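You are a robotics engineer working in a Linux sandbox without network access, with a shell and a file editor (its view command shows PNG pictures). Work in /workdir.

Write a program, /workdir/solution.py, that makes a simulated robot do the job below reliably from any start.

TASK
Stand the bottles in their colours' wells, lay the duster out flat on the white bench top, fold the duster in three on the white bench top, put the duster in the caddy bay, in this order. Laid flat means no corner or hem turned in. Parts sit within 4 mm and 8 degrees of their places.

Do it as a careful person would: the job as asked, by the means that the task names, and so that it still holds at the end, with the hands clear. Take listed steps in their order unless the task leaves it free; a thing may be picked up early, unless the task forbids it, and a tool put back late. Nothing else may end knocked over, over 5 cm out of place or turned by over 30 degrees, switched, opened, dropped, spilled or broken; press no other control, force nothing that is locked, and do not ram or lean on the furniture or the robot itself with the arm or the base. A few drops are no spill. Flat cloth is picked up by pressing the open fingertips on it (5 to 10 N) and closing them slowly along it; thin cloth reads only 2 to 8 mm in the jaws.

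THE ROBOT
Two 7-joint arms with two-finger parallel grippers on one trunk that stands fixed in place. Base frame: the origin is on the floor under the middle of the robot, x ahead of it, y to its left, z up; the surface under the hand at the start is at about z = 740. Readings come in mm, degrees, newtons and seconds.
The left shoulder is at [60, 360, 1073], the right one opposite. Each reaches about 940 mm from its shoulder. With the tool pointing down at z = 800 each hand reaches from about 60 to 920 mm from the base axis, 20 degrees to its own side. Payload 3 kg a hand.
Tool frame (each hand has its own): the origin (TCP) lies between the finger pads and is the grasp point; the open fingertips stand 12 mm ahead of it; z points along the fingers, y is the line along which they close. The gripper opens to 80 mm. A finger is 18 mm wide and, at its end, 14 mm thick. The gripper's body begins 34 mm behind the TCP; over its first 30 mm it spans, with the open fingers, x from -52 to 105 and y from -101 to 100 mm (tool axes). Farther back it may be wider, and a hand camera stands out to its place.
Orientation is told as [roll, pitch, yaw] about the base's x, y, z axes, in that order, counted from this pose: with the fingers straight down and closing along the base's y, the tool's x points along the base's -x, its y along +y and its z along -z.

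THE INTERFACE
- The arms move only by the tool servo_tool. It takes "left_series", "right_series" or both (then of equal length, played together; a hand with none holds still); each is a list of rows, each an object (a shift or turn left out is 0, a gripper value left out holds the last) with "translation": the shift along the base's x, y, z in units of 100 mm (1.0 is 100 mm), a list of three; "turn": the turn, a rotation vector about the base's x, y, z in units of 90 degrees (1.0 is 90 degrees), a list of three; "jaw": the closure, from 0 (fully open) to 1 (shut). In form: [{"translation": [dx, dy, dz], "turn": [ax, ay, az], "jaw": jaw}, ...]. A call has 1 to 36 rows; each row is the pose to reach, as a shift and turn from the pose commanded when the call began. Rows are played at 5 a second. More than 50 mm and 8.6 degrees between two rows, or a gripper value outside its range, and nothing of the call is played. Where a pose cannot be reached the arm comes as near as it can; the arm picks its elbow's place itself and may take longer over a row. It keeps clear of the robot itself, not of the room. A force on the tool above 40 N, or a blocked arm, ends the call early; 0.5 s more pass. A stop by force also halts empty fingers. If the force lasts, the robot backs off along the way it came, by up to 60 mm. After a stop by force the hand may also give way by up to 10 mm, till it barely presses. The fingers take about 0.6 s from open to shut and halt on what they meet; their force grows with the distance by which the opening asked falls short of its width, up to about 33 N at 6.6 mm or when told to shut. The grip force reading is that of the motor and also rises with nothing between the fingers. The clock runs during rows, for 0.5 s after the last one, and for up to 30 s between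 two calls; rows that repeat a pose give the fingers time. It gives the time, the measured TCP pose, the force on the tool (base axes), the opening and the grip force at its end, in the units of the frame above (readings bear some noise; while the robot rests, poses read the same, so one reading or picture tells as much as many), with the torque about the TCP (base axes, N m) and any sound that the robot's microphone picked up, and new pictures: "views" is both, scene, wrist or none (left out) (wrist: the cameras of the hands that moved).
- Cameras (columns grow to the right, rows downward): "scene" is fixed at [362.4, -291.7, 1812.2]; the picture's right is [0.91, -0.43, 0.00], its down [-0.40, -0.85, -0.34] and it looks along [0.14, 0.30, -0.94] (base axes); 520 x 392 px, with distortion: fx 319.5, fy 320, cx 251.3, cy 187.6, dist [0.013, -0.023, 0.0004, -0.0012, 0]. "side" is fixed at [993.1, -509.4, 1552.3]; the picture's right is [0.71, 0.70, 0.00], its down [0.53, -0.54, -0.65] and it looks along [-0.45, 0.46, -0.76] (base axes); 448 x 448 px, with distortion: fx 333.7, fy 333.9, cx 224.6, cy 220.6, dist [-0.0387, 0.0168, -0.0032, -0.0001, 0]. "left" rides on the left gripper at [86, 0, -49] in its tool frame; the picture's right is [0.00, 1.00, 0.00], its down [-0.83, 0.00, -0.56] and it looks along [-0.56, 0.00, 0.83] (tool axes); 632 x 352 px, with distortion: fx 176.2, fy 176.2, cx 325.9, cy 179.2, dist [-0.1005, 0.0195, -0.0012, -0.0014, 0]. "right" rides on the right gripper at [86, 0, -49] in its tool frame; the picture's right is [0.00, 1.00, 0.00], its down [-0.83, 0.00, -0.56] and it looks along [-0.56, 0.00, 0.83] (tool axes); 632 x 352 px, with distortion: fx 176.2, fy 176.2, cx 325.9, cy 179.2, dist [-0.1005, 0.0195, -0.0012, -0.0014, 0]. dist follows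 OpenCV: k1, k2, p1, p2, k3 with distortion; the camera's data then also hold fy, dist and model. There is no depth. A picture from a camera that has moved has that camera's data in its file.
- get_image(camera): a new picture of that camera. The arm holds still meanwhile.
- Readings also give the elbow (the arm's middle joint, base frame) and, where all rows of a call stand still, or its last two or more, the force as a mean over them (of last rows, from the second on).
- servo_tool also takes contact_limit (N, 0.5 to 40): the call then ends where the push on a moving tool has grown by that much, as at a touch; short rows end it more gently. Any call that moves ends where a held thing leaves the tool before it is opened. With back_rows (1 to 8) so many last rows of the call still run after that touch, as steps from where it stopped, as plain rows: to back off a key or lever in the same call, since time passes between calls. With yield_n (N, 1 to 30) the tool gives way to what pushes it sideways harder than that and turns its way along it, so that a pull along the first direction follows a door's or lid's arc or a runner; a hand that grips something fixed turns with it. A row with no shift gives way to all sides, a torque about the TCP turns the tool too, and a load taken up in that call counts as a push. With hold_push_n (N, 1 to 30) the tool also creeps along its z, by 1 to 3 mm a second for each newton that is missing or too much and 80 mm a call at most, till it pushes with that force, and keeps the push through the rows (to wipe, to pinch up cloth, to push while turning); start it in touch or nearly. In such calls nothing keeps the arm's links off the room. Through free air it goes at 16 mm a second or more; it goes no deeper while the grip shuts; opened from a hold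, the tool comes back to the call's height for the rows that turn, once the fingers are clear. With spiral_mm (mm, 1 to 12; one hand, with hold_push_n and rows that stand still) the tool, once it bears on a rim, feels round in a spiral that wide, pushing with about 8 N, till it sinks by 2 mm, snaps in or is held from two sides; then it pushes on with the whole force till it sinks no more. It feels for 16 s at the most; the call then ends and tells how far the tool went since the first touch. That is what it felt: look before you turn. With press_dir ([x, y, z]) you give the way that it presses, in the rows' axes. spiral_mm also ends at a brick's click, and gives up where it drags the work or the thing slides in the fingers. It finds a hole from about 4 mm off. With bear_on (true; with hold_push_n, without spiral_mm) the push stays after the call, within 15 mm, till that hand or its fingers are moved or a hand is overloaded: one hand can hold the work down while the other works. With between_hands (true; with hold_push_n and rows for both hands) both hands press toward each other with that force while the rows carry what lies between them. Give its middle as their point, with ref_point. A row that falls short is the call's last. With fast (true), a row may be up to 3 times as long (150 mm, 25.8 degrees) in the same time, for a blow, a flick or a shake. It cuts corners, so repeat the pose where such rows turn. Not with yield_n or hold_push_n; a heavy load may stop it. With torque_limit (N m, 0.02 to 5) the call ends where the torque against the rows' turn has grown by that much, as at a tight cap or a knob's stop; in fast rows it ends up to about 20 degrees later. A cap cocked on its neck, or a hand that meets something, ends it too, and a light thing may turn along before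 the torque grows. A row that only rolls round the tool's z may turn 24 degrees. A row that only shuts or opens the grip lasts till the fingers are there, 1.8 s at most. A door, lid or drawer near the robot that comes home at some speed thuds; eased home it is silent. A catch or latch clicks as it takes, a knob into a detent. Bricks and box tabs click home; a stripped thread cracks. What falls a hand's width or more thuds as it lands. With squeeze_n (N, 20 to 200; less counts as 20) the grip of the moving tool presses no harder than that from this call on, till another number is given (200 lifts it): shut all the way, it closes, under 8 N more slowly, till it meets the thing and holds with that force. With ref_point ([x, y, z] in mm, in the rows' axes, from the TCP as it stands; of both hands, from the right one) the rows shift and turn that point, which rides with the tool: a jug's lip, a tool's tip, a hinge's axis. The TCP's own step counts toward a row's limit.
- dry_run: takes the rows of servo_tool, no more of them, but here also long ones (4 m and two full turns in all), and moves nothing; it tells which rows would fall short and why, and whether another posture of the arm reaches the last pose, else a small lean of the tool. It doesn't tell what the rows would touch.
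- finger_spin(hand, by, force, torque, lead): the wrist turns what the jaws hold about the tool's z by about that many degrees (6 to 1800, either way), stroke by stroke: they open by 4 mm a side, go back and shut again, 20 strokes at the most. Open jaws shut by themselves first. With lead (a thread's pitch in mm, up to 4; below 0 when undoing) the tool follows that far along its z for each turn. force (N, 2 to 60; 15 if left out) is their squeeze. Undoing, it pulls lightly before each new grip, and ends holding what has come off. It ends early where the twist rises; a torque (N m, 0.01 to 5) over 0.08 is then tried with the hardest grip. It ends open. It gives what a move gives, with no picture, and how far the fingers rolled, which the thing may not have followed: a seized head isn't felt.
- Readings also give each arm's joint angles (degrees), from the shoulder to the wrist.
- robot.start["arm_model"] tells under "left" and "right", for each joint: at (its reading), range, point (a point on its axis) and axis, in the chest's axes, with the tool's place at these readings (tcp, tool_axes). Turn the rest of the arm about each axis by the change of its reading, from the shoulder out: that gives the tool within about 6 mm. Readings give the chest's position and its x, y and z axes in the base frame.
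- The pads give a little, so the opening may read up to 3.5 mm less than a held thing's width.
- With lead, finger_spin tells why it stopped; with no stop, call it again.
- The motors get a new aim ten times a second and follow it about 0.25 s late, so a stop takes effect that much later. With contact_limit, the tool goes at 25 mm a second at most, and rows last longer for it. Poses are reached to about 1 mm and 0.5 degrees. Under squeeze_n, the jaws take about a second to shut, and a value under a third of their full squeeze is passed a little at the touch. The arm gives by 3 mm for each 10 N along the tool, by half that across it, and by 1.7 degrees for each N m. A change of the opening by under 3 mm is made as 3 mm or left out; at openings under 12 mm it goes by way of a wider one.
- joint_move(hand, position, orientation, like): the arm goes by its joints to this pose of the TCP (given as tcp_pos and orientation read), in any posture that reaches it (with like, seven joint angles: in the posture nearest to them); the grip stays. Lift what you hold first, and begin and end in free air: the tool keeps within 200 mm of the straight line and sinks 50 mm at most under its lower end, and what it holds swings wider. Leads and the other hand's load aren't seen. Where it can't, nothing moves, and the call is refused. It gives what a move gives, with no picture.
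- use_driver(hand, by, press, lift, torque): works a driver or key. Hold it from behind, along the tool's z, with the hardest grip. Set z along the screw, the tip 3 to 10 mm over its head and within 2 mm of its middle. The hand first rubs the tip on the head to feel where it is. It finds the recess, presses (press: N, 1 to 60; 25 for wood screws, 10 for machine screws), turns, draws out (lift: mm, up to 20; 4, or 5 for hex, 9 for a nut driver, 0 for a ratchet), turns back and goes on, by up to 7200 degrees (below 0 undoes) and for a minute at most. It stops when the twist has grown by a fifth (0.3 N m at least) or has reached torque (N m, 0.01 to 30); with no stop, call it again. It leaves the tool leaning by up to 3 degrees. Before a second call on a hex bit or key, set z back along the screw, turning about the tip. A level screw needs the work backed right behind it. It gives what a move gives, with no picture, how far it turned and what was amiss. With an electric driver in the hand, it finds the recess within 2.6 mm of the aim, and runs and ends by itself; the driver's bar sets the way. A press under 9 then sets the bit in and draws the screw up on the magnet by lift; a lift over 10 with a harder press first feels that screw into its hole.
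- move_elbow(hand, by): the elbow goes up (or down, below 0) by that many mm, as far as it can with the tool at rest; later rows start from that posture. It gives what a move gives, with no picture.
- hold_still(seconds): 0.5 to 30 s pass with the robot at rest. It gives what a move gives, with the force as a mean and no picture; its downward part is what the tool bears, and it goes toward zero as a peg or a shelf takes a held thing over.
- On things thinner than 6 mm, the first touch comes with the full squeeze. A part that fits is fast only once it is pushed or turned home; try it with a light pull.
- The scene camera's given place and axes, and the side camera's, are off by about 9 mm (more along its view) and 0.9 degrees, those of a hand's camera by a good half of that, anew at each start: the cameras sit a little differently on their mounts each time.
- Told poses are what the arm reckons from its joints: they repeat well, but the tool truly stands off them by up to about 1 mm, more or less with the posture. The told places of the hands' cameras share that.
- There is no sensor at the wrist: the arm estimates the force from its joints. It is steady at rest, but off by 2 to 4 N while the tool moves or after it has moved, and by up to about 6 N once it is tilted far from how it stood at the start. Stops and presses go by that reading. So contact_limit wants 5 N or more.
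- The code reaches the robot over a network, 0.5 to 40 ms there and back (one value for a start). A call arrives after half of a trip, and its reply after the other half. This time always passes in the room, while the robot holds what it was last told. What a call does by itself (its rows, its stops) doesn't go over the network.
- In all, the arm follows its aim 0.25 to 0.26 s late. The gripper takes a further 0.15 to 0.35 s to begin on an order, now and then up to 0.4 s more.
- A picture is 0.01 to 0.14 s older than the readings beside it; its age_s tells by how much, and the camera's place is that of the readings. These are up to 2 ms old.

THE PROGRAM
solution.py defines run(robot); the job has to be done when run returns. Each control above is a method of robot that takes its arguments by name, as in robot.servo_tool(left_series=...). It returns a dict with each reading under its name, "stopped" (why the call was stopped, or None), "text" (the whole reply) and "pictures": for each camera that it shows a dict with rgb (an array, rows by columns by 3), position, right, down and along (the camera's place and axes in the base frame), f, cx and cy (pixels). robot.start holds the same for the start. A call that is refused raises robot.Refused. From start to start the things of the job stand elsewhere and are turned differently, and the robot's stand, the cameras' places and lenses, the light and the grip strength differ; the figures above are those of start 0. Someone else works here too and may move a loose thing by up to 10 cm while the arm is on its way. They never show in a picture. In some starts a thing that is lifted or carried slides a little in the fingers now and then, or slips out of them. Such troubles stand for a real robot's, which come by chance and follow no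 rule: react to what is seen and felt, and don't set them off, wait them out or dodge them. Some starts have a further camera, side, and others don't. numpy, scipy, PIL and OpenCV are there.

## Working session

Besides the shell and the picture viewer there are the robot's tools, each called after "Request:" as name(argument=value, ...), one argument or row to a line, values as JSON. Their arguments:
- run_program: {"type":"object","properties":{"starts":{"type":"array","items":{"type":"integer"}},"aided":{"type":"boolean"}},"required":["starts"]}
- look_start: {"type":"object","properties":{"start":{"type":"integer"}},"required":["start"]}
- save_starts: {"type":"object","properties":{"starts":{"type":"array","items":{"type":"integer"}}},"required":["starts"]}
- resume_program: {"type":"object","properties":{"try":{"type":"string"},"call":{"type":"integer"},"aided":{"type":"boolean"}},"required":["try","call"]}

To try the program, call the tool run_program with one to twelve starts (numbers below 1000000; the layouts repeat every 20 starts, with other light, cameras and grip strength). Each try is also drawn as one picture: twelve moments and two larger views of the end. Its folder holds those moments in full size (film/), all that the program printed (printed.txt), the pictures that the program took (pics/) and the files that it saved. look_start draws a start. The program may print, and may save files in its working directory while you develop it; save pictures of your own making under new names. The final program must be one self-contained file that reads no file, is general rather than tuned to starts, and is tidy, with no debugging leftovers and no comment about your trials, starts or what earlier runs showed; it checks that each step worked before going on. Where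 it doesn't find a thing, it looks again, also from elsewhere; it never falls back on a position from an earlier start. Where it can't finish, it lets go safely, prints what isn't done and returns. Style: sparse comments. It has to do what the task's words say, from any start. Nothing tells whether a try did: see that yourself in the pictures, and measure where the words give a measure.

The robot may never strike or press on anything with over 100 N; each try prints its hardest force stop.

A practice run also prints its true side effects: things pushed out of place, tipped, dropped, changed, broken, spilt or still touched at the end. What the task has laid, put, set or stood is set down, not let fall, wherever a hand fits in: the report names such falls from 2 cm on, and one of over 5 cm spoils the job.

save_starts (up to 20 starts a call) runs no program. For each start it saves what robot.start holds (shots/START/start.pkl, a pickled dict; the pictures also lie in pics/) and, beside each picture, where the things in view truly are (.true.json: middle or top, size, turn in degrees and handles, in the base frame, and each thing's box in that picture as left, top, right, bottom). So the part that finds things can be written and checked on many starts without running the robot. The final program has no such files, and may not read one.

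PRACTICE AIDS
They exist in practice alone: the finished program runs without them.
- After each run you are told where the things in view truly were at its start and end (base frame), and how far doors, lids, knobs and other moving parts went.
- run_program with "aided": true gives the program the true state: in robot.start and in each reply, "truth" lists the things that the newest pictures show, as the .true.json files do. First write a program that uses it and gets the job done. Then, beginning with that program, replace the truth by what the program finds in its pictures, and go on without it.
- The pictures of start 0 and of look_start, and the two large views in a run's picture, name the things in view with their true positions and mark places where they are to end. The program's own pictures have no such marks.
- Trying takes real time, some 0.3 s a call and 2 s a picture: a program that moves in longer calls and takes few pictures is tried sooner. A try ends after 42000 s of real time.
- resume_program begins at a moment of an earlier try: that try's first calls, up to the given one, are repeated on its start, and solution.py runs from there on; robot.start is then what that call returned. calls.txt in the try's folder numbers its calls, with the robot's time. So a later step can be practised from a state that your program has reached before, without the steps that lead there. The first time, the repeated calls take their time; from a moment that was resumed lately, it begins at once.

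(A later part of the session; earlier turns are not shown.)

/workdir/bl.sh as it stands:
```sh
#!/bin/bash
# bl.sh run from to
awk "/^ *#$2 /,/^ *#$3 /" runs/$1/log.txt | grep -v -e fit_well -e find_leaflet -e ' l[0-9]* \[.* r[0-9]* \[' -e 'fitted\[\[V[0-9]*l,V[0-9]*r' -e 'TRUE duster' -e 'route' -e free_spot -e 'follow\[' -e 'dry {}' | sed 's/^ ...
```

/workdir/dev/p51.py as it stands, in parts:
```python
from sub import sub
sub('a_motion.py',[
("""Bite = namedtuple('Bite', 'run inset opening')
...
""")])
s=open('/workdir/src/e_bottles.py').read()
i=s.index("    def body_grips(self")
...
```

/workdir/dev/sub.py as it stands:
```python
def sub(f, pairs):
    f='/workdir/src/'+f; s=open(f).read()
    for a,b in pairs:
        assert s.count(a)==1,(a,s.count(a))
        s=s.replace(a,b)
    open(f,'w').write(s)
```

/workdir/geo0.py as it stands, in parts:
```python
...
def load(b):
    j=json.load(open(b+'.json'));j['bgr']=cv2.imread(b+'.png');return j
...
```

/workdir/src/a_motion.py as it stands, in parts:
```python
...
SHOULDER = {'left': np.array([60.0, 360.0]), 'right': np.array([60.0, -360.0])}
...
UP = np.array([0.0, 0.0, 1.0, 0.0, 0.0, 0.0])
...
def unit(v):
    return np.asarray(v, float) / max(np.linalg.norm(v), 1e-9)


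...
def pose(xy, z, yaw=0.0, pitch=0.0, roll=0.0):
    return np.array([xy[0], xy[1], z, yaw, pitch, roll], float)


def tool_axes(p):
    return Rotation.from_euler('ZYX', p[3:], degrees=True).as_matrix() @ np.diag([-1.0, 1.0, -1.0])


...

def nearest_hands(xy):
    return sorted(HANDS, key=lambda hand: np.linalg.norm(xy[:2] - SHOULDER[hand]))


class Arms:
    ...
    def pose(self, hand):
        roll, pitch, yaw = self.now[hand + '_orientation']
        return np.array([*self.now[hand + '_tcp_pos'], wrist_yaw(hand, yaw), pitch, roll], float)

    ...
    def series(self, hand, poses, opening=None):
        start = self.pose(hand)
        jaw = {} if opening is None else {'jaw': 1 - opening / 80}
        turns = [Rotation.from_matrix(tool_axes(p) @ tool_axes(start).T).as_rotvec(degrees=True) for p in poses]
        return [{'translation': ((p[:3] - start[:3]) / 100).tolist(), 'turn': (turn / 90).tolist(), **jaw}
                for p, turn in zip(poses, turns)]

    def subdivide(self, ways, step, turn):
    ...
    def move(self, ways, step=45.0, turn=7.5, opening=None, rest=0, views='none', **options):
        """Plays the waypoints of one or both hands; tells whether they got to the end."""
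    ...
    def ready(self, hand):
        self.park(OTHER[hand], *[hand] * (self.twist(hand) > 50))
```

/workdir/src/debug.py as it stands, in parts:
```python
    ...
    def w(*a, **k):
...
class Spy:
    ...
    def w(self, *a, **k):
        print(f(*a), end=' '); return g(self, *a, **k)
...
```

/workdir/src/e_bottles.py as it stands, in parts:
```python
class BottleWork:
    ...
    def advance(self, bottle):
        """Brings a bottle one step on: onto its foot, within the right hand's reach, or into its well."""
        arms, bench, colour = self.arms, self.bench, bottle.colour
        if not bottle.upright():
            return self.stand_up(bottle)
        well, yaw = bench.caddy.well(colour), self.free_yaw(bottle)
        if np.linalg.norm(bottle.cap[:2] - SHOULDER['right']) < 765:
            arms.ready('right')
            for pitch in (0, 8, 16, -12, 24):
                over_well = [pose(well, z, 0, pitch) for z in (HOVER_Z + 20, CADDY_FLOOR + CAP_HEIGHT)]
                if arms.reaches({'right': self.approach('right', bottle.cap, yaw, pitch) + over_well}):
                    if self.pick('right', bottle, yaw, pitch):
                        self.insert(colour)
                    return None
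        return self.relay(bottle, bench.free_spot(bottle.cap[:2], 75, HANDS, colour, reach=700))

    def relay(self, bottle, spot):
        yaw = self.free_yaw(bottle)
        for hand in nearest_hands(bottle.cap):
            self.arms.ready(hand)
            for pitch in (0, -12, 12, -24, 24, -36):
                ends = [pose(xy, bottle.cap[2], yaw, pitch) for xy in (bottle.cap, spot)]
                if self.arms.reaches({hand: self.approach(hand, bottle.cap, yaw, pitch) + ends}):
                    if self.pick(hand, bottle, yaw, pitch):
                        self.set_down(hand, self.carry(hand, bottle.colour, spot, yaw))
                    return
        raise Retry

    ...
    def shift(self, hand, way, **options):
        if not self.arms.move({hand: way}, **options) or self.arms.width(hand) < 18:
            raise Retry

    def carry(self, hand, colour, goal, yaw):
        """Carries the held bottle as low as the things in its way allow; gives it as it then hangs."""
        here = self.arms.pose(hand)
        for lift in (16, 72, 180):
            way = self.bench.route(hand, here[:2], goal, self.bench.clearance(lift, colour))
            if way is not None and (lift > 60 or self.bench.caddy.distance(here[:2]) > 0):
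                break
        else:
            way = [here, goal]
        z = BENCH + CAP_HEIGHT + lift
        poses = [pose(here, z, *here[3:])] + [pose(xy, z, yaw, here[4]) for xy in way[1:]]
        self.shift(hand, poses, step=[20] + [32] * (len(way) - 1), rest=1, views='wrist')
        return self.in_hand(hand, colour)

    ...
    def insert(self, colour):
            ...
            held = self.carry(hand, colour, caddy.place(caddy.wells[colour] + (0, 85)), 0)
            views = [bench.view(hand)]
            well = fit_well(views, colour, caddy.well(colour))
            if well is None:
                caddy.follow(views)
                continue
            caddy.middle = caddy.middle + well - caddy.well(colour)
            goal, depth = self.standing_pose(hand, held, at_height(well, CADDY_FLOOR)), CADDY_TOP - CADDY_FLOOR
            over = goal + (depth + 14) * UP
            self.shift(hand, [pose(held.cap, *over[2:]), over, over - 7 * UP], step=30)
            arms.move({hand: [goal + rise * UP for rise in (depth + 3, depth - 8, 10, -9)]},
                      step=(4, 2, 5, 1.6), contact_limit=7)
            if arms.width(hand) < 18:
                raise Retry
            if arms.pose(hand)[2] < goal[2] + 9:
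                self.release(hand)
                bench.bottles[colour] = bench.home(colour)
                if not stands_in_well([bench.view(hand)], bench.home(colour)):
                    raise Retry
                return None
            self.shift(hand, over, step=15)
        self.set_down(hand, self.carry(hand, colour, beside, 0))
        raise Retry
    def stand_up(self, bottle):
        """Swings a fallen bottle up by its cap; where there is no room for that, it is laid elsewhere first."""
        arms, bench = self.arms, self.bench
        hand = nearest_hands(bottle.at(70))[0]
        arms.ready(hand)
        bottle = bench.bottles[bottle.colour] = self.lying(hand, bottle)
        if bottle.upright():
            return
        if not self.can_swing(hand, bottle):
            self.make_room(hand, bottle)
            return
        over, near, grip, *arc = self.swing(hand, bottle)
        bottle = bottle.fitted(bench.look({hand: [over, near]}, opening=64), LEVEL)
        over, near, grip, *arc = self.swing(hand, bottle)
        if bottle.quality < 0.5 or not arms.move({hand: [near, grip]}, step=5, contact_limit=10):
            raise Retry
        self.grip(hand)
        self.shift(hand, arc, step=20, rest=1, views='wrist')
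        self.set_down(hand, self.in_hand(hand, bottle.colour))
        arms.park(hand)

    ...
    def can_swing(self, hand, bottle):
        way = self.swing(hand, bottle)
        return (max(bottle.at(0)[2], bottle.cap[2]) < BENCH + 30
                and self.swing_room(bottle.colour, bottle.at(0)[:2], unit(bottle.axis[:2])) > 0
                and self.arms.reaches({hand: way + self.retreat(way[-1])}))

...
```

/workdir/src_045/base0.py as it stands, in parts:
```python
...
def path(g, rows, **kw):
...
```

```bash
cd /workdir; ./bl.sh 047_start60 120 330 | grep  -e '^roll' -e TRUE -e '^lay_at' -e '^clear' -e '!!' -e dry | cut -c1-150 | uniq -c | head -50; python - <<'E'
import pickle;S=pickle.load(open('/workdir/runs/047_start60/state.pkl','rb'));print(S['edge'],S['caddy'])
E
```

```text
      1 lay_at[right,<blue [470.8 -302 802.5] ax[-6.6 54.9] q=0.68>,<blue [609.4 -138.5 763 ] ax[49.6 28.6] q=0.00>,[[477.8 -360.4 792.1 -83.2 7.6 0 ],72.50,7
      1 #127 dry {'right hand would fall short': 'row 8, 9, 10, 11 (row 8: joint 2, 7 at its end (1 is at the shoulder); short by 9.0 mm and 80.0 degrees; ano
      1 lay_at -> False
      1 lay_at[right,<blue [470.8 -302 802.5] ax[-6.6 54.9] q=0.68>,<blue [599 -132 763] ax[57.3 0 ] q=0.00>,[[477.8 -360.4 792.1 -83.2 7.6 0 ],72.50,70,44.50
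      1 #129 dry {'right hand would fall short': 'row 8, 9, 10 (row 8: joint 2, 7 at its end (1 is at the shoulder); short by 10.0 mm and 76.0 degrees; anothe
      1 lay_at -> False
      1 lay_at[right,<blue [470.8 -302 802.5] ax[-6.6 54.9] q=0.68>,<blue [629.4 -145.5 763 ] ax[49.6 -28.6] q=0.00>,[[477.8 -360.4 792.1 -83.2 7.6 0 ],72.50,
      1 #131 dry {'right hand would fall short': 'row 8, 9, 10 (row 8: joint 2, 7 at its end (1 is at the shoulder); short by 15.0 mm and 103.0 degrees; anoth
      1 lay_at -> False
      1 #132 dry {'right hand would fall short': 'row 11, 12, 13 (row 11: joint 7 at its end (1 is at the shoulder); short by 6.0 mm and 2.0 degrees; no clear
      1 #133 dry {'right hand would fall short': 'row 4, 5, 6, 7, 8, 9, 10, 11, 12, 13, 14, 15 (row 4: the arm is stretched; short by 121.0 mm and 27.0 degree
      1 #134 dry {'right hand would fall short': 'row 4, 5, 6, 7, 8, 9, 13, 14, 15 (row 4: the arm is stretched; short by 138.0 mm and 27.0 degrees; another p
      1 #135 dry {'right hand would fall short': 'row 5, 6, 7, 8, 9, 10, 11, 12, 13, 14, 15, 16 (row 5: joint 7 at its end (1 is at the shoulder); short by 66
      1 #136 dry {'right hand would fall short': 'row 5, 6, 7, 8, 9, 10, 11, 12, 13, 14, 15, 16, 17, 18, 19 (row 5: joint 7 at its end (1 is at the shoulder);
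      1 #137 dry {'right hand would fall short': 'row 9, 10, 11, 12, 13, 14 (row 9: joint 7 at its end (1 is at the shoulder); short by 9.0 mm and 4.0 degrees
      1 roll[right,<blue [470.8 -302 802.5] ax[-6.6 54.9] q=0.68>]
      1 TRUE glass cleaner bottle [495, -353, 786] 75 
      1 #145 dry {'right hand would fall short': 'row 5, 6 (row 5: joint 2, 7 at its end (1 is at the shoulder); short by 7.0 mm and 88.0 degrees; another pos
      1 lay_at[right,<blue [484.6 -301.2 800.9] ax[-10.1 54.6] q=0.68>,<blue [609.4 -138.5 763 ] ax[49.6 28.6] q=0.00>,[[495.4 -359.3 791.3 -79.5 7.2 0 ],72.5
      1 #148 dry {'right hand would fall short': 'row 8, 9, 10, 11 (row 8: joint 2, 7 at its end (1 is at the shoulder); short by 8.0 mm and 78.0 degrees; ano
      1 lay_at -> False
      1 lay_at[right,<blue [484.6 -301.2 800.9] ax[-10.1 54.6] q=0.68>,<blue [599 -132 763] ax[57.3 0 ] q=0.00>,[[495.4 -359.3 791.3 -79.5 7.2 0 ],72.50,70,44
      1 #150 dry {'right hand would fall short': 'row 8, 9, 10 (row 8: joint 7 at its end (1 is at the shoulder); short by 9.0 mm and 77.0 degrees; another po
      1 lay_at -> False
      1 lay_at[right,<blue [484.6 -301.2 800.9] ax[-10.1 54.6] q=0.68>,<blue [629.4 -145.5 763 ] ax[49.6 -28.6] q=0.00>,[[495.4 -359.3 791.3 -79.5 7.2 0 ],72.
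      1 #152 dry {'right hand would fall short': 'row 8, 9, 10 (row 8: joint 7 at its end (1 is at the shoulder); short by 14.0 mm and 102.0 degrees; another 
      1 lay_at -> False
      1 #153 dry {'right hand would fall short': 'row 11, 12, 13 (row 11: joint 7 at its end (1 is at the shoulder); short by 6.0 mm and 2.0 degrees; no clear
      1 #154 dry {'right hand would fall short': 'row 4, 5, 6, 7, 8, 9, 10, 11 (row 4: the arm is stretched; short by 122.0 mm and 29.0 degrees; another postu
      1 #155 dry {'right hand would fall short': 'row 5, 6, 7, 8, 9, 10, 11, 12, 13, 14, 15, 16 (row 5: joint 7 at its end (1 is at the shoulder); short by 66
      1 #156 dry {'right hand would fall short': 'row 4, 5, 6, 7, 8, 9, 13, 14, 15 (row 4: the arm is stretched; short by 138.0 mm and 27.0 degrees; another p
      1 #157 dry {'right hand would fall short': 'row 5, 6, 7, 8, 9, 10, 12, 13, 14, 15, 16, 17, 18, 19 (row 5: joint 7 at its end (1 is at the shoulder); sho
      1 #158 dry {'right hand would fall short': 'row 9, 10, 11, 12, 13, 14 (row 9: joint 7 at its end (1 is at the shoulder); short by 8.0 mm and 4.0 degrees
      1 roll[right,<blue [484.6 -301.2 800.9] ax[-10.1 54.6] q=0.68>]
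      1 TRUE glass cleaner bottle [511, -350, 787] 74 
      1 #167 dry {'right hand would fall short': 'row 5, 6 (row 5: joint 2, 7 at its end (1 is at the shoulder); short by 6.0 mm and 85.0 degrees; another pos
      1 lay_at[right,<blue [496.7 -299.8 801.4] ax[-14.1 53.7] q=0.68>,<blue [609.4 -138.5 763 ] ax[49.6 28.6] q=0.00>,[[511.6 -356.9 791.7 -75.3 7.2 0 ],72.5
      1 #170 dry {'right hand would fall short': 'row 8, 9, 10, 11 (row 8: joint 2, 7 at its end (1 is at the shoulder); short by 8.0 mm and 77.0 degrees; ano
      1 lay_at -> False
      1 lay_at[right,<blue [496.7 -299.8 801.4] ax[-14.1 53.7] q=0.68>,<blue [599 -132 763] ax[57.3 0 ] q=0.00>,[[511.6 -356.9 791.7 -75.3 7.2 0 ],72.50,70,44
      1 #172 dry {'right hand would fall short': 'row 8, 9, 10 (row 8: joint 2, 7 at its end (1 is at the shoulder); short by 10.0 mm and 75.0 degrees; anothe
      1 lay_at -> False
      1 lay_at[right,<blue [496.7 -299.8 801.4] ax[-14.1 53.7] q=0.68>,<blue [629.4 -145.5 763 ] ax[49.6 -28.6] q=0.00>,[[511.6 -356.9 791.7 -75.3 7.2 0 ],72.
      1 #174 dry {'right hand would fall short': 'row 8, 9, 10 (row 8: joint 2, 7 at its end (1 is at the shoulder); short by 14.0 mm and 101.0 degrees; anoth
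      1 lay_at -> False
      1 #175 dry {'right hand would fall short': 'row 11, 12, 13 (row 11: joint 7 at its end (1 is at the shoulder); short by 5.0 mm and 2.0 degrees; no clear
      1 #176 dry {'right hand would fall short': 'row 4, 5, 6, 7, 8, 9, 10, 11 (row 4: the arm is stretched; short by 124.0 mm and 28.0 degrees; another postu
      1 #177 dry {'right hand would fall short': 'row 5, 6, 7, 8, 9, 10, 11, 12, 13, 14, 15, 16 (row 5: joint 7 at its end (1 is at the shoulder); short by 66
      1 #178 dry {'right hand would fall short': 'row 4, 5, 6, 7, 8, 9, 13, 14, 15 (row 4: the arm is stretched; short by 140.0 mm and 27.0 degrees; another p
      1 #179 dry {'right hand would fall short': 'row 5, 6, 7, 8, 9, 10, 12, 13, 14, 15, 16, 17, 18, 19 (row 5: joint 7 at its end (1 is at the shoulder); sho
368.0 {'axes': array([[ 0.9999811,  0.0061486],
       [-0.0061486,  0.9999811]]), 'middle': array([ 574.37909212, -400.23696067]), 'wells': {'red': array([ 38.66759307, -73.45156168]), 'yellow': array([-38.64007965, -73.4982084 ]), 'green': array([-115.78451919,  -73.51732172]), 'blue': array([115.75700577, -73.53290819])}}
```

```bash
cd /workdir; python - <<'E'
import sys; sys.path.insert(0,'dev')
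from sub import sub
sub('a_motion.py',[("""        turns = [Rotation.from_matrix(tool_axes(p) @ tool_axes(start).T).as_rotvec(degrees=True) for p in poses]
        return [{'translation': ((p[:3] - start[:3]) / 100).tolist(), 'turn': (turn / 90).tolist(), **jaw}
                for p, turn in zip(poses, turns)]
""","""        rows, turn = [], np.zeros(3)
        for p in poses:
            short = Rotation.from_matrix(tool_axes(p) @ tool_axes(start).T).as_rotvec(degrees=True)
            turn = min((short, short - 360 * unit(short)), key=lambda way: np.linalg.norm(way - turn))
            rows.append({'translation': ((p[:3] - start[:3]) / 100).tolist(), 'turn': (turn / 90).tolist(), **jaw})
        return rows
"""),
("""def nearest_hands(xy):""","""def clear_of_trunk(hand, pitches, *places):
    \"\"\"Those pitches of the hand that keep the wrist well off the shoulder at all these places.\"\"\"
    nearest = min(np.linalg.norm(xy[:2] - SHOULDER[hand]) for xy in places)
    return [pitch for pitch in pitches if nearest + 3.5 * pitch > 295]


def nearest_hands(xy):""")])
sub('e_bottles.py',[("for pitch in (0, 8, 16, -12, 24):","for pitch in clear_of_trunk('right', (0, 8, 16, -12, 24), well, bottle.cap):"),
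("for pitch in (0, -12, 12, -24, 24, -36):","for pitch in clear_of_trunk(hand, (0, -12, 10, -24, 20, -36), spot, bottle.cap):"),
("""            return
        if not self.can_swing(hand, bottle):""","""            return
        arms.ready(hand)
        if not self.can_swing(hand, bottle):"""),
("for lift in (16, 72, 180):","for lift in (16, 80, 180):"),
("""            over = goal + (depth + 14) * UP
            self.shift(hand, [pose(held.cap, *over[2:]), over, over - 7 * UP], step=30)
            arms.move({hand: [goal + rise * UP for rise in (depth + 3, depth - 8, 10, -9)]},
                      step=(4, 2, 5, 1.6), contact_limit=7)
""","""            over = pose(goal, max(goal[2] + depth + 14, arms.pose(hand)[2]), *goal[3:])
            self.shift(hand, [pose(held.cap, *over[2:]), over], step=30)
            arms.move({hand: [goal + rise * UP for rise in (depth + 3, depth - 8, 10, -9)]},
                      step=(5, 2, 5, 1.6), contact_limit=7)
"""),
("if arms.pose(hand)[2] < goal[2] + 9:","if arms.pose(hand)[2] < goal[2] + 19:"),
])
E
python - <<'E'
import pickle,glob,numpy as np
seen={}
for f in glob.glob('/workdir/runs/04[3-7]_*/state.pkl'):
    st=int(f.split('start')[1].split('/')[0])%20
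    c=pickle.load(open(f,'rb'))['caddy']
    seen[st]=min(np.linalg.norm(c['middle']+w@c['axes']-(60,-360)) for w in c['wells'].values())
print({k:round(v) for k,v in sorted(seen.items())})
E
grep -h -A1 'r26 \[\|r2[5-9] \[' runs/04[4-7]_*/log.txt | grep 'changed by as much' | sed 's/.*r2[0-9] \[ *//; s/\].*//' | awk '$2<-340 && $3>860 {print int($3/3)*3}' | sort -n | uniq -c
```

```text
{0: 416, 1: 300, 2: 257, 3: 274, 4: 415, 5: 404, 6: 306, 7: 300, 8: 463, 9: 341, 10: 386, 11: 250, 12: 384, 13: 273, 14: 348, 15: 305, 16: 366, 17: 354, 18: 274, 19: 320}
    122 873
    100 876
      6 879
      2 885
      3 891
      1 894
      1 939
```

```bash
cd /workdir; grep -h '#129 ' runs/047_start63/log.txt | cut -c1-400; grep 'r2[5-9] \[' runs/04[4-7]_*/log.txt | grep 'changed by as much' | awk '{l=$0; sub(/.*r2[0-9] \[ */,"",l); sub(/\].*/,"",l); split(l,a," "); if (a[2]<-340 && a[3]>884) print $0}' | sed 's/  */ /g' | cut -c1-130; for r in 044_start62 044_start71 045_start62 047_start62 047_start63 046_start62; do echo $r; grep -h 'r2[5-9] \[ *[23][0-9][0-9]\.[0-9]* *-[345]' runs/$r/log.txt | sed 's/  */ /g' | cut -c1-100; done 2>/dev/null
```

```text
            #129 t=267.9 r10 [ 309.4 -473.6  899.3][ 0. -0.  0.] F[-1. -1.  0.] w=63.9 q3=-63   {'right hand out of reach, approached as far as the arm can': "row 5 (row 5: the arm would meet the robot's body; short by 5.0 mm and 0.0 degrees)"}
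runs/045_start68/log.txt: #67 t=147.5 r28 [ 510.9 -475.3 939.2][-0. 0. -0.] F[-1. -1. 3.] w=26.8 q3=11 stopped in row 3 (right han
runs/045_start68/log.txt: #71 t=157.2 r26 [ 509.6 -473.2 891.4][ 0. -0. -2.] F[-2. -2. -1.] w=26.0 q3=10 stopped in row 25 (right 
runs/045_start68/log.txt: #95 t=203.1 r27 [ 587.5 -473.4 891.9][ 0. 0. -0.] F[-0. -1. -2.] w=25.8 q3=17 stopped in row 16 (right h
runs/045_start68/log.txt: #99 t=213.2 r27 [ 588.4 -473.1 891.8][0. 0. 0.] F[-2. -1. -1.] w=25.8 q3=15 stopped in row 25 (right han
runs/047_start97/log.txt: #131 t=268.2 r26 [ 408.9 -424.1 894.4][0. 0. 0.] F[ 1. 0. -3.] w=26.0 q3=16 stopped in row 15 (right han
runs/047_start99/log.txt: #30 t=78.0 r27 [ 512.6 -473.8 886.6][ 0. -0. 0.] F[ 0. -1. 3.] w=26.1 q3=-6 stopped in row 19 (right han
runs/047_start99/log.txt: #34 t=88.3 r27 [ 513.2 -473.9 887. ][ 0. -0. 0.] F[-1. -1. 0.] w=26.1 q3=-6 stopped in row 26 (right han
044_start62
 #54 t=127.0 r26 [ 386.3 -422.6 875.4][0. 0. 0.] F[-0. -0. 1.] w=28.6 q3=1 stopped in row 24 (right 
 #78 t=174.1 r27 [ 309.6 -423.9 877.1][0. 0. 0.] F[-1. 1. 0.] w=26.6 q3=89 stopped in row 25 (right 
044_start71
 #105 t=201.8 r26 [ 309. -374.1 878.8][ 0. 8. -0.] F[ 1. 0. -2.] w=26.4 q3=65 stopped in row 24 (rig
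 #140 t=262.2 r26 [ 387.9 -373.6 878.1][-0. 0. 0.] F[ 1. -0. -1.] w=26.6 q3=-1 stopped in row 23 (ri
045_start62
047_start62
 #54 t=123.8 r27 [ 386.9 -423.2 875.4][-0. 0. 0.] F[-1. -0. 1.] w=28.6 q3=2 stopped in row 24 (right
 #78 t=170.2 r27 [ 309.6 -424.5 877.4][-0. 0. 0.] F[-1. -0. -0.] w=26.6 q3=89 stopped in row 24 (rig
 #163 t=356.6 r27 [ 308.7 -424.4 883.9][-0. 0. 0.] F[ 0. -0. -2.] w=26.6 q3=87 {'right hand out of r
 #284 t=624.8 r27 [ 387.5 -424.4 877.1][-0. 0. 0.] F[-1. 1. 2.] w=26.9 q3=-3 stopped in row 25 (righ
 #376 t=810.6 r26 [ 387.9 -423.4 877.6][-0. 0. -0.] F[-0. -0. -0.] w=26.6 q3=-3 stopped in row 24 (r
047_start63
 #18 t=54.3 r27 [ 387.4 -473.4 874.6][ 0. -0. 0.] F[ 0. -0. 0.] w=29.2 q3=-1 stopped in row 24 (righ
 #67 t=145.7 r27 [ 309. -473.6 875. ][-0. 0. 0.] F[-1. -1. -1.] w=28.7 q3=80 stopped in row 25 (righ
046_start62
 #54 t=125.9 r26 [ 385.7 -422.4 876. ][-0. 0. 0.] F[-0. 0. -0.] w=28.1 q3=2 stopped in row 24 (right
 #78 t=171.2 r27 [ 309.6 -424.8 883.6][-0. -0. 0.] F[-0. -2. -1.] w=26.9 q3=87 {'right hand out of r
 #116 t=249.2 r27 [ 386.7 -423.5 875.8][-0. 0. 0.] F[-1. -1. -1.] w=28.3 q3=-6 stopped in row 25 (ri
```

```bash
cd /workdir; python - <<'E'
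import sys; sys.path.insert(0,'dev')
from sub import sub
sub('a_motion.py',[("> 295]","> 283]")])
sub('e_bottles.py',[("(0, 8, 16, -12, 24)","(0, 8, 12, -12, 20)"),("(0, -12, 10, -24, 20, -36)","(0, -12, 12, -24, 24, -36)")])
E
./build.sh debug run_drop; cat dev/par.json
```

```text
1776 solution.py
{"seed":2,"kinds":["bay","wall","bay","open"]}
```

Request:
run_program(
  starts=[97,99,60,61,62,63,64,65,66,67,68,71],
  aided=true,
)

```text
start 97: the program ran to its end; ended at 792 s after 365 calls; force stops 0; side effects: none; picture: runs/048_start97/film.png
truly, at the start (base frame, mm): glass cleaner bottle middle [484.0, 456.0, 818.0], turned -68.0 degrees; bath cleaner bottle middle [737.0, 263.0, 818.0], turned 115.0 degrees; wood polish bottle middle [624.0, 287.0, 818.0], turned 175.0 degrees; air freshener bottle middle [715.0, 359.0, 818.0], turned -178.0 degrees; duster middle [522.0, 130.0, 756.0], its own corners [[556.0, 141.0, 742.0], [620.0, 51.0, 742.0], [473.0, 20.0, 763.0], [423.0, 191.0, 742.0]], 45% lying open; white bench top top [695.0, -50.0, 740.0], turned -90.0 degrees; caddy bay top [525.0, -313.0, 744.0], turned -90.0 degrees; address label middle [485.0, 925.0, 815.0], turned -90.0 degrees; caddy middle [525.0, -350.0, 767.0], turned -90.0 degrees; caddy leaflet middle [849.0, -167.0, 873.0], turned -97.0 degrees; label feeder middle [511.0, 925.0, 777.0], turned -90.0 degrees
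truly, at the end (base frame, mm): glass cleaner bottle middle [641.0, -424.0, 822.0], turned -65.0 degrees; bath cleaner bottle middle [564.0, -423.0, 822.0], turned -61.0 degrees; wood polish bottle middle [486.0, -423.0, 822.0], turned 171.0 degrees; air freshener bottle middle [409.0, -424.0, 822.0], turned -99.0 degrees; duster middle [522.0, 130.0, 756.0], its own corners [[556.0, 141.0, 742.0], [620.0, 51.0, 742.0], [473.0, 20.0, 763.0], [423.0, 191.0, 742.0]], 45% lying open; white bench top top [695.0, -50.0, 740.0], turned -90.0 degrees; caddy bay top [525.0, -312.0, 744.0], turned -90.0 degrees; caddy middle [525.0, -350.0, 767.0], turned -90.0 degrees
seated 112 ysIysIysIysI
SLIP@118 !shift@118 ok I 18
SLIP@150 !shift@150 ok  0
bay 177 green [ 3. 40.] 767.0 90 az51 q0.88 e4 ok uLusIsI 60
open 257 red [ 44. 262.] 764.0 90 az-54 q0.90 e2 SLIP@281 !shift@281 !stand_up@295 SLIP@324 !shift@324 ok uLu!u!uLu!usI 107
real 845

start 99: the program ran to its end; ended at 1246 s after 572 calls; force stops 0; side effects: none; picture: runs/048_start99/film.png
truly, at the start (base frame, mm): glass cleaner bottle middle [584.0, 275.0, 818.0], turned -162.0 degrees; bath cleaner bottle middle [512.0, 158.0, 818.0], turned -90.0 degrees; wood polish bottle middle [609.0, 151.0, 818.0], turned -92.0 degrees; air freshener bottle middle [386.0, 244.0, 818.0], turned -123.0 degrees; duster middle [388.0, 73.0, 756.0], its own corners [[420.0, 82.0, 742.0], [492.0, 2.0, 742.0], [363.0, -29.0, 750.0], [285.0, 121.0, 745.0]], 45% lying open; white bench top top [645.0, -100.0, 740.0], turned -90.0 degrees; caddy bay top [475.0, -363.0, 744.0], turned -90.0 degrees; caddy leaflet middle [794.0, -153.0, 873.0], turned -78.0 degrees; caddy middle [475.0, -400.0, 767.0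], turned -90.0 degrees
truly, at the end (base frame, mm): glass cleaner bottle middle [591.0, -474.0, 822.0], turned -99.0 degrees; bath cleaner bottle middle [513.0, -473.0, 822.0], turned -90.0 degrees; wood polish bottle middle [437.0, -473.0, 822.0], turned -150.0 degrees; air freshener bottle middle [359.0, -475.0, 822.0], turned 112.0 degrees; duster middle [388.0, 73.0, 756.0], its own corners [[420.0, 82.0, 742.0], [492.0, 2.0, 742.0], [363.0, -29.0, 750.0], [285.0, 121.0, 745.0]], 45% lying open; white bench top top [645.0, -100.0, 740.0], turned -90.0 degrees; caddy bay top [475.0, -363.0, 744.0], turned -90.0 degrees; caddy middle [475.0, -401.0, 767.0], turned -90.0 degrees
seated 84 IIsIIysI
bay 103 blue [-77.  29.] 767.0 90 az142 q0.74 e2 SLIP@114 !shift@114 ok uCy!uCysuLusIsII 102
wall 224 green [ 10. 200.] 764.0 90 az165 q0.90 e3 ok uLusI 47
bay 290 green [57. -8.] 767.0 90 az1 q0.90 e5 SLIP@349 !shift@349 SLIP@414 !shift@414 ok uRCysuRCysuRuCysu!uLusIII!uRuRuRuLusII 217
open 526 yellow [104. 232.] 763.0 90 az69 q0.89 e3 ok uLusI 45
real 1238

start 60: the program ran to its end; ended at 535 s after 233 calls; force stops 0; side effects: hk red on the floor; picture: runs/048_start60/film.png
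truly, at the start (base frame, mm): glass cleaner bottle middle [425.0, 234.0, 818.0], turned 104.0 degrees; bath cleaner bottle middle [735.0, 175.0, 818.0], turned -13.0 degrees; wood polish bottle middle [765.0, 369.0, 818.0], turned 138.0 degrees; air freshener bottle middle [607.0, 210.0, 818.0], turned 55.0 degrees; duster middle [498.0, 61.0, 756.0], its own corners [[530.0, 73.0, 742.0], [598.0, -12.0, 742.0], [473.0, -46.0, 751.0], [394.0, 107.0, 746.0]], 44% lying open; white bench top top [745.0, -100.0, 740.0], turned -90.0 degrees; caddy bay top [575.0, -363.0, 744.0], turned -90.0 degrees; caddy middle [575.0, -400.0, 767.0], turned -90.0 degrees; caddy leaflet middle [902.0, 17.0, 873.0], turned -85.0 degrees
truly, at the end (base frame, mm): glass cleaner bottle middle [691.0, -474.0, 822.0], turned 100.0 degrees; bath cleaner bottle middle [1055.0, -652.0, 24.0], turned 160.0 degrees; wood polish bottle middle [537.0, -474.0, 822.0], turned 135.0 degrees; air freshener bottle middle [459.0, -475.0, 822.0], turned 166.0 degrees; duster middle [498.0, 61.0, 756.0], its own corners [[530.0, 73.0, 742.0], [598.0, -12.0, 742.0], [473.0, -46.0, 751.0], [394.0, 107.0, 746.0]], 44% lying open; white bench top top [745.0, -100.0, 740.0], turned -90.0 degrees; caddy bay top [575.0, -363.0, 744.0], turned -90.0 degrees; caddy middle [575.0, -400.0, 767.0], turned -90.0 degrees
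seated 101 IysIysIysI
bay 120 green [89. -3.] 782.0 78 az-25 q0.88 e9 ok uRCysuRuLusII 76
wall 215 red [ 479. -254.] 24.0 90 None FAILED not in its well: red 
real 626

start 61: the program ran to its end; ended at 669 s after 313 calls; force stops 0; side effects: none; picture: runs/048_start61/film.png
truly, at the start (base frame, mm): glass cleaner bottle middle [575.0, 196.0, 818.0], turned 151.0 degrees; bath cleaner bottle middle [477.0, 352.0, 818.0], turned 158.0 degrees; wood polish bottle middle [572.0, 358.0, 818.0], turned 162.0 degrees; air freshener bottle middle [667.0, 337.0, 818.0], turned 178.0 degrees; duster middle [403.0, 172.0, 755.0], its own corners [[428.0, 177.0, 742.0], [496.0, 93.0, 742.0], [377.0, 68.0, 742.0], [307.0, 194.0, 745.0]], 44% lying open; white bench top top [645.0, 0.0, 740.0], turned -90.0 degrees; caddy bay top [475.0, -263.0, 744.0], turned -90.0 degrees; caddy leaflet middle [865.0, 61.0, 873.0], turned -100.0 degrees; caddy middle [475.0, -300.0, 767.0], turned -90.0 degrees
truly, at the end (base frame, mm): glass cleaner bottle middle [592.0, -373.0, 822.0], turned 152.0 degrees; bath cleaner bottle middle [514.0, -373.0, 822.0], turned -85.0 degrees; wood polish bottle middle [438.0, -373.0, 822.0], turned 163.0 degrees; air freshener bottle middle [360.0, -374.0, 822.0], turned 171.0 degrees; duster middle [403.0, 172.0, 755.0], its own corners [[428.0, 177.0, 742.0], [496.0, 93.0, 742.0], [377.0, 68.0, 742.0], [307.0, 194.0, 745.0]], 44% lying open; white bench top top [645.0, 0.0, 740.0], turned -90.0 degrees; caddy bay top [475.0, -262.0, 744.0], turned -90.0 degrees; caddy middle [475.0, -300.0, 767.0], turned -90.0 degrees
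seated 99 IysIysIysI
bay 118 red [102.  14.] 822.0 0 az0 q0.72 e8 ok I 19
wall 156 green [ 27. 148.] 818.0 0 az0 q0.85 e3 ok I 18
bay 194 blue [73. 36.] 822.0 0 az45 q0.79 e6 ok I 18
open 232 red [156. 323.] 764.0 90 az-137 q0.87 e5 SLIP@244 !shift@244 ok u!uLusysI 80
real 708

start 62: the program ran to its end; ended at 723 s after 320 calls; force stops 0; side effects: none; picture: runs/048_start62/film.png
truly, at the start (base frame, mm): glass cleaner bottle middle [462.0, 288.0, 818.0], turned -7.0 degrees; bath cleaner bottle middle [542.0, 171.0, 818.0], turned -104.0 degrees; wood polish bottle middle [417.0, 384.0, 818.0], turned 104.0 degrees; air freshener bottle middle [557.0, 301.0, 818.0], turned -166.0 degrees; duster middle [400.0, 155.0, 755.0], its own corners [[434.0, 161.0, 742.0], [492.0, 68.0, 742.0], [352.0, 41.0, 750.0], [299.0, 214.0, 749.0]], 48% lying open; white bench top top [595.0, -50.0, 740.0], turned -90.0 degrees; caddy bay top [425.0, -313.0, 744.0], turned -90.0 degrees; caddy leaflet middle [729.0, 11.0, 873.0], turned -87.0 degrees; caddy middle [425.0, -350.0, 767.0], turned -90.0 degrees
truly, at the end (base frame, mm): glass cleaner bottle middle [540.0, -424.0, 822.0], turned 47.0 degrees; bath cleaner bottle middle [463.0, -422.0, 822.0], turned -6.0 degrees; wood polish bottle middle [387.0, -423.0, 822.0], turned 157.0 degrees; air freshener bottle middle [308.0, -424.0, 822.0], turned -168.0 degrees; duster middle [400.0, 155.0, 755.0], its own corners [[434.0, 161.0, 742.0], [492.0, 68.0, 742.0], [352.0, 41.0, 750.0], [299.0, 214.0, 749.0]], 48% lying open; white bench top top [595.0, -50.0, 740.0], turned -90.0 degrees; caddy bay top [425.0, -312.0, 744.0], turned -90.0 degrees; caddy middle [425.0, -350.0, 767.0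], turned -90.0 degrees
seated 88 IIysIysI
!pick@92 ok  0
wall 120 blue [-236.  360.] 759.0 96 az-138 q0.86 e6 ok uLuLusI 63
bay 202 red [104.  41.] 767.0 90 az53 q0.83 e6 ok uLusI 50
open 271 yellow [-43. 243.] 764.0 90 az-88 q0.86 e4 ok uLusI 48
real 784

start 63: the program ran to its end; ended at 742 s after 345 calls; force stops 0; side effects: none; picture: runs/048_start63/film.png
truly, at the start (base frame, mm): glass cleaner bottle middle [555.0, 366.0, 818.0], turned 119.0 degrees; bath cleaner bottle middle [463.0, 292.0, 818.0], turned 82.0 degrees; wood polish bottle middle [276.0, 349.0, 818.0], turned 154.0 degrees; air freshener bottle middle [640.0, 155.0, 818.0], turned -7.0 degrees; duster middle [385.0, 106.0, 755.0], its own corners [[400.0, 152.0, 742.0], [493.0, 65.0, 742.0], [396.0, -5.0, 759.0], [280.0, 101.0, 750.0]], 41% lying open; white bench top top [595.0, -100.0, 740.0], turned -90.0 degrees; caddy bay top [425.0, -363.0, 744.0], turned -90.0 degrees; caddy leaflet middle [768.0, -122.0, 873.0], turned -101.0 degrees; caddy middle [425.0, -400.0, 767.0], turned -90.0 degrees
truly, at the end (base frame, mm): glass cleaner bottle middle [540.0, -473.0, 822.0], turned -53.0 degrees; bath cleaner bottle middle [463.0, -473.0, 822.0], turned 78.0 degrees; wood polish bottle middle [386.0, -474.0, 822.0], turned 114.0 degrees; air freshener bottle middle [308.0, -473.0, 822.0], turned -5.0 degrees; duster middle [385.0, 106.0, 755.0], its own corners [[400.0, 152.0, 742.0], [493.0, 65.0, 742.0], [396.0, -5.0, 759.0], [280.0, 101.0, 750.0]], 41% lying open; white bench top top [595.0, -100.0, 740.0], turned -90.0 degrees; caddy bay top [425.0, -362.0, 744.0], turned -90.0 degrees; caddy middle [425.0, -400.0, 767.0], turned -90.0 degrees
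seated 101 IysIysIysI
bay 120 blue [-89.  26.] 767.0 90 az144 q0.77 e5 ok uCysuRLuLusII 91
wall 230 red [  3. 238.] 764.0 90 az134 q0.87 e3 ok usI 34
!pick@268 ok  0
open 296 yellow [126. 416.] 763.0 90 az129 q0.87 e3 ok uLusI 48
real 745

start 64: the program ran to its end; ended at 738 s after 350 calls; force stops 0; side effects: none; picture: runs/048_start64/film.png
truly, at the start (base frame, mm): glass cleaner bottle middle [560.0, 253.0, 818.0], turned 144.0 degrees; bath cleaner bottle middle [679.0, 150.0, 818.0], turned -29.0 degrees; wood polish bottle middle [772.0, 218.0, 818.0], turned 73.0 degrees; air freshener bottle middle [655.0, 430.0, 818.0], turned 36.0 degrees; duster middle [534.0, 66.0, 754.0], its own corners [[572.0, 70.0, 742.0], [622.0, -21.0, 742.0], [483.0, -46.0, 744.0], [437.0, 151.0, 742.0]], 49% lying open; white bench top top [745.0, -100.0, 740.0], turned -90.0 degrees; caddy bay top [575.0, -363.0, 744.0], turned -90.0 degrees; caddy middle [575.0, -400.0, 767.0], turned -90.0 degrees
truly, at the end (base frame, mm): glass cleaner bottle middle [691.0, -475.0, 822.0], turned 144.0 degrees; bath cleaner bottle middle [613.0, -474.0, 822.0], turned -29.0 degrees; wood polish bottle middle [536.0, -474.0, 822.0], turned 56.0 degrees; air freshener bottle middle [459.0, -473.0, 822.0], turned -120.0 degrees; duster middle [534.0, 66.0, 754.0], its own corners [[572.0, 70.0, 742.0], [622.0, -21.0, 742.0], [483.0, -46.0, 744.0], [437.0, 151.0, 742.0]], 49% lying open; white bench top top [745.0, -100.0, 740.0], turned -90.0 degrees; caddy bay top [576.0, -363.0, 744.0], turned -90.0 degrees; caddy middle [575.0, -401.0, 767.0], turned -90.0 degrees
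seated 111 ysIysIysIysI
bay 134 yellow [117.  57.] 822.0 0 az0 q0.75 e9 ok I 18
wall 172 yellow [156. 265.] 764.0 90 az48 q0.88 e2 ok uLusI 45
bay 236 green [92. 27.] 767.0 90 az34 q0.87 e3 ok uCysuLusII 75
open 330 red [165. 252.] 818.0 0 az0 q0.88 e1 ok I 19
real 745

start 65: the program ran to its end; ended at 891 s after 406 calls; force stops 0; side effects: none; picture: runs/048_start65/film.png
truly, at the start (base frame, mm): glass cleaner bottle middle [846.0, 174.0, 818.0], turned 12.0 degrees; bath cleaner bottle middle [736.0, 193.0, 818.0], turned -5.0 degrees; wood polish bottle middle [820.0, 306.0, 818.0], turned 50.0 degrees; air freshener bottle middle [554.0, 375.0, 818.0], turned 136.0 degrees; duster middle [498.0, 157.0, 755.0], its own corners [[524.0, 152.0, 742.0], [591.0, 76.0, 742.0], [441.0, 40.0, 742.0], [390.0, 212.0, 748.0]], 46% lying open; white bench top top [745.0, -50.0, 740.0], turned -90.0 degrees; caddy bay top [575.0, -313.0, 744.0], turned -90.0 degrees; caddy middle [575.0, -350.0, 767.0], turned -90.0 degrees
truly, at the end (base frame, mm): glass cleaner bottle middle [690.0, -423.0, 822.0], turned 42.0 degrees; bath cleaner bottle middle [614.0, -424.0, 822.0], turned -6.0 degrees; wood polish bottle middle [537.0, -424.0, 822.0], turned -30.0 degrees; air freshener bottle middle [460.0, -423.0, 822.0], turned 6.0 degrees; duster middle [498.0, 157.0, 755.0], its own corners [[524.0, 152.0, 742.0], [591.0, 76.0, 742.0], [441.0, 40.0, 742.0], [390.0, 212.0, 748.0]], 46% lying open; white bench top top [745.0, -50.0, 740.0], turned -90.0 degrees; caddy bay top [575.0, -313.0, 744.0], turned -90.0 degrees; caddy middle [575.0, -350.0, 767.0], turned -90.0 degrees
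!pick@62 seated 128 ysIysIy!ysIysI
bay 147 blue [26. 42.] 782.0 78 az111 q0.80 e3 ok uLusI 49
wall 215 green [-50. 271.] 764.0 90 az118 q0.90 e4 ok uLusI 47
bay 281 blue [92. 27.] 767.0 90 az35 q0.76 e3 ok uLusI 47
open 347 yellow [  8. 385.] 764.0 90 az-132 q0.86 e3 ok uLusysI 58
real 898

start 66: the program ran to its end; ended at 820 s after 372 calls; force stops 0; side effects: none; picture: runs/048_start66/film.png
truly, at the start (base frame, mm): glass cleaner bottle middle [374.0, 302.0, 818.0], turned -76.0 degrees; bath cleaner bottle middle [570.0, 158.0, 818.0], turned -136.0 degrees; wood polish bottle middle [755.0, 327.0, 818.0], turned -61.0 degrees; air freshener bottle middle [490.0, 305.0, 818.0], turned -178.0 degrees; duster middle [395.0, 160.0, 757.0], its own corners [[416.0, 168.0, 742.0], [485.0, 80.0, 742.0], [358.0, 66.0, 743.0], [295.0, 215.0, 748.0]], 43% lying open; white bench top top [645.0, -50.0, 740.0], turned -90.0 degrees; caddy bay top [475.0, -313.0, 744.0], turned -90.0 degrees; caddy middle [475.0, -350.0, 767.0], turned -90.0 degrees
truly, at the end (base frame, mm): glass cleaner bottle middle [591.0, -424.0, 822.0], turned 27.0 degrees; bath cleaner bottle middle [514.0, -424.0, 822.0], turned -135.0 degrees; wood polish bottle middle [436.0, -423.0, 822.0], turned 75.0 degrees; air freshener bottle middle [360.0, -425.0, 822.0], turned -149.0 degrees; duster middle [395.0, 160.0, 757.0], its own corners [[416.0, 168.0, 742.0], [485.0, 80.0, 742.0], [358.0, 66.0, 743.0], [295.0, 215.0, 748.0]], 43% lying open; white bench top top [645.0, -50.0, 740.0], turned -90.0 degrees; caddy bay top [475.0, -312.0, 744.0], turned -90.0 degrees; caddy middle [475.0, -350.0, 767.0], turned -90.0 degrees
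seated 88 IIysIysI
bay 107 yellow [90.  4.] 782.0 79 az-27 q0.87 e4 ok uCysuLusII 71
wall 197 green [ 39. 249.] 764.0 90 az124 q0.90 e2 ok usI 34
bay 250 green [122.  55.] 786.0 75 az59 q0.90 e1 ok uLusI 51
open 323 blue [182. 448.] 764.0 90 az-16 q0.93 e4 ok uLusI 48
real 891

start 67: the program ran to its end; ended at 1145 s after 529 calls; force stops 1, the hardest at 40 N; side effects: none; picture: runs/048_start67/film.png
truly, at the start (base frame, mm): glass cleaner bottle middle [438.0, 410.0, 818.0], turned -13.0 degrees; bath cleaner bottle middle [643.0, 189.0, 818.0], turned -6.0 degrees; wood polish bottle middle [559.0, 279.0, 818.0], turned 169.0 degrees; air freshener bottle middle [523.0, 370.0, 818.0], turned 148.0 degrees; duster middle [409.0, 160.0, 755.0], its own corners [[436.0, 164.0, 742.0], [506.0, 81.0, 742.0], [346.0, 51.0, 742.0], [302.0, 247.0, 742.0]], 49% lying open; white bench top top [645.0, 0.0, 740.0], turned -90.0 degrees; caddy bay top [475.0, -263.0, 744.0], turned -90.0 degrees; caddy middle [475.0, -300.0, 767.0], turned -90.0 degrees; caddy leaflet middle [847.0, 65.0, 873.0], turned -102.0 degrees
truly, at the end (base frame, mm): glass cleaner bottle middle [591.0, -374.0, 822.0], turned 102.0 degrees; bath cleaner bottle middle [514.0, -373.0, 822.0], turned -8.0 degrees; wood polish bottle middle [437.0, -374.0, 822.0], turned 169.0 degrees; air freshener bottle middle [358.0, -374.0, 822.0], turned -3.0 degrees; duster middle [409.0, 160.0, 755.0], its own corners [[436.0, 164.0, 742.0], [506.0, 81.0, 742.0], [346.0, 51.0, 742.0], [302.0, 247.0, 742.0]], 49% lying open; white bench top top [645.0, 0.0, 740.0], turned -90.0 degrees; caddy bay top [475.0, -263.0, 744.0], turned -90.0 degrees; caddy middle [475.0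, -300.0, 767.0], turned -90.0 degrees
seated 131 ysIsIysIysIsIysI
bay 150 blue [49. -1.] 767.0 90 az7 q0.76 e3 ok uRCysuRCysuRuLusIII 105
wall 274 green [206. 190.] 763.0 90 az-53 q0.92 e2 SLIP@294 !shift@294 ok uRu!uLusI 79
bay 372 green [59. 13.] 767.0 90 az20 q0.90 e3 SLIP@397 !shift@397 ok uCysu!uLusII 90
open 481 green [ 23. 258.] 763.0 90 az-121 q0.90 e3 ok uLusI 47
real 1150

start 68: the program ran to its end; ended at 730 s after 334 calls; force stops 0; side effects: none; picture: runs/048_start68/film.png
truly, at the start (base frame, mm): glass cleaner bottle middle [546.0, 293.0, 818.0], turned -12.0 degrees; bath cleaner bottle middle [801.0, 349.0, 818.0], turned -156.0 degrees; wood polish bottle middle [567.0, 383.0, 818.0], turned 20.0 degrees; air freshener bottle middle [678.0, 252.0, 818.0], turned 51.0 degrees; duster middle [573.0, 108.0, 755.0], its own corners [[589.0, 142.0, 742.0], [671.0, 48.0, 742.0], [567.0, -18.0, 742.0], [459.0, 121.0, 748.0]], 44% lying open; white bench top top [795.0, -100.0, 740.0], turned -90.0 degrees; caddy bay top [625.0, -363.0, 744.0], turned -90.0 degrees; caddy middle [625.0, -400.0, 767.0], turned -90.0 degrees; address label middle [585.0, 875.0, 815.0], turned -90.0 degrees; label feeder middle [611.0, 875.0, 777.0], turned -90.0 degrees
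truly, at the end (base frame, mm): glass cleaner bottle middle [741.0, -475.0, 822.0], turned -10.0 degrees; bath cleaner bottle middle [664.0, -473.0, 822.0], turned -155.0 degrees; wood polish bottle middle [587.0, -473.0, 822.0], turned 134.0 degrees; air freshener bottle middle [1148.0, -414.0, 763.0], turned -6.0 degrees; duster middle [573.0, 108.0, 755.0], its own corners [[589.0, 142.0, 742.0], [671.0, 48.0, 742.0], [567.0, -18.0, 742.0], [459.0, 121.0, 748.0]], 44% lying open; white bench top top [795.0, -100.0, 740.0], turned -90.0 degrees; caddy bay top [625.0, -363.0, 744.0], turned -90.0 degrees; caddy middle [625.0, -400.0, 767.0], turned -90.0 degrees
seated 110 ysIysIysIysI
bay 130 yellow [112.  38.] 781.0 79 az57 q0.87 e4 ok uLusI 49
wall 198 yellow [-94. 167.] 785.0 72 az-97 q0.88 e2 ok uLusI 46
bay 263 blue [-88.  60.] 822.0 0 az0 q0.70 e7 SLIP@270 !shift@270 ok I!I 33
open 315 green [523. -22.] 763.0 90 None FAILED not in its well: green 
real 765

start 71: the program ran to its end; ended at 1117 s after 502 calls; force stops 1, the hardest at 40 N; side effects: none; picture: runs/048_start71/film.png
truly, at the start (base frame, mm): glass cleaner bottle middle [327.0, 363.0, 818.0], turned -76.0 degrees; bath cleaner bottle middle [502.0, 230.0, 818.0], turned 71.0 degrees; wood polish bottle middle [531.0, 332.0, 818.0], turned -161.0 degrees; air freshener bottle middle [447.0, 352.0, 818.0], turned -42.0 degrees; duster middle [334.0, 175.0, 754.0], its own corners [[362.0, 176.0, 742.0], [434.0, 99.0, 742.0], [267.0, 57.0, 742.0], [236.0, 226.0, 749.0]], 48% lying open; white bench top top [595.0, 0.0, 740.0], turned -90.0 degrees; caddy bay top [425.0, -263.0, 744.0], turned -90.0 degrees; caddy leaflet middle [757.0, -30.0, 873.0],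 turned -102.0 degrees; caddy middle [425.0, -300.0, 767.0], turned -90.0 degrees
truly, at the end (base frame, mm): glass cleaner bottle middle [542.0, -373.0, 822.0], turned -172.0 degrees; bath cleaner bottle middle [464.0, -373.0, 822.0], turned 85.0 degrees; wood polish bottle middle [386.0, -374.0, 822.0], turned 102.0 degrees; air freshener bottle middle [309.0, -374.0, 822.0], turned -45.0 degrees; duster middle [334.0, 175.0, 754.0], its own corners [[362.0, 176.0, 742.0], [434.0, 99.0, 742.0], [267.0, 57.0, 742.0], [236.0, 226.0, 749.0]], 48% lying open; white bench top top [595.0, 0.0, 740.0], turned -90.0 degrees; caddy bay top [425.0, -263.0, 744.0], turned -90.0 degrees; caddy middle [425.0, -300.0, 767.0], turned -90.0 degrees
seated 102 IysIysIysI
bay 121 red [46. 61.] 788.0 73 az63 q0.87 e5 SLIP@133 !shift@133 SLIP@153 !shift@153 SLIP@183 !shift@183 SLIP@199 !shift@199 ok u!u!uLu!u!usI 118
wall 258 blue [118. 159.] 764.0 90 az-19 q0.90 e3 SLIP@269 !shift@269 ok u!uLusI 64
bay 344 blue [-72.  67.] 767.0 90 az-177 q0.78 e7 SLIP@365 !shift@365 ok uRu!uLusI 82
open 445 yellow [154. 179.] 764.0 90 az-74 q0.89 e4 ok uRuLusI 56
real 1148
```

```bash
cd /workdir; for r in 048_start67 048_start71; do grep -n -B6 -A3 'stopped' runs/$r/log.txt | grep -v -e 'changed by as much' | grep -B5 -A2 -e 'stopped.*\(above\|over\|40\) ' | grep -v 'left the tool' | sed 's/  */ /g' | cut -c1-220 | head -12; done; grep -h stopped runs/048_*/log.txt | sed 's/.*hand): //' | cut -c1-50 | sort | uniq -c
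```

```text
1238- fitted[[V439r],[3,3,8,0,0]] -> <green [ 359.9 -288.6 952. ] ax[0. 0.] q=0.91>
1239- in_hand -> <green [ 359.9 -288.6 952. ] ax[0. 0.] q=0.91>
1240- carry -> <green [ 359.9 -288.6 952. ] ax[0. 0.] q=0.91>
1241- fit_well[[V439r],green,[ 360.1 -373.6]] -> [ 360.3 -374. ]
1242- #440 t=939.6 r4 [ 360.4 -373.7 950.9][0. 0. 0.] F[ 0. 0. -3.] w=29.0 q3=-2 
1244: #442 t=946.3 r1 [ 360.9 -374.7 874.3][0. 0. 0.] F[ 1. -1. -0.] w=54.0 q3=-13 stopped in row 1 (right hand): the force on the tool passed its limit at 40 N (the readings are from after the 
1245- #443 t=947.6 r4 [ 360.3 -374.8 938.2][0. 0. 0.] F[ 0. -2. -2.] w=29.0 q3=-12 
1246- #444 t=None {'taken': ''}
457- #151 t=314.3 r4 [ 471.4 -241.6 791.4][62. -7. -0.] F[ 0. 0. -0.] w=72.0 q3=10 
458- #152 t=316.1 r1 [ 471.2 -241.7 791.4][62. -6. -0.] F[-0. 0. 0.] w=44.9 q3=10 
460-!! Retry in shift:994 call 153
461-let_go[]
462: #154 t=319.9 r34 [ 471.9 -241.9 825.2][62. -7. -0.] F[-0. -1. 4.] w=0.0 q3=10 stopped in row 11 (right hand): the force on the tool passed its limit at 40 N (the readings are from after th 
463- #155 t=321.6 r1 [ 471.7 -241.8 825.2][62. -7. -0.] F[1. 1. 1.] w=54.3 q3=10 
464- #156 t=323.3 r6 [ 469.2 -246.8 937.5][62. -7. -0.] F[ 0. 0. -1.] w=54.3 q3=10 
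    227 the force on the tool changed by as much as was as
      2 the force on the tool passed its limit at 40 N (th
     17 the held thing left the tool; the commanded pose i
```

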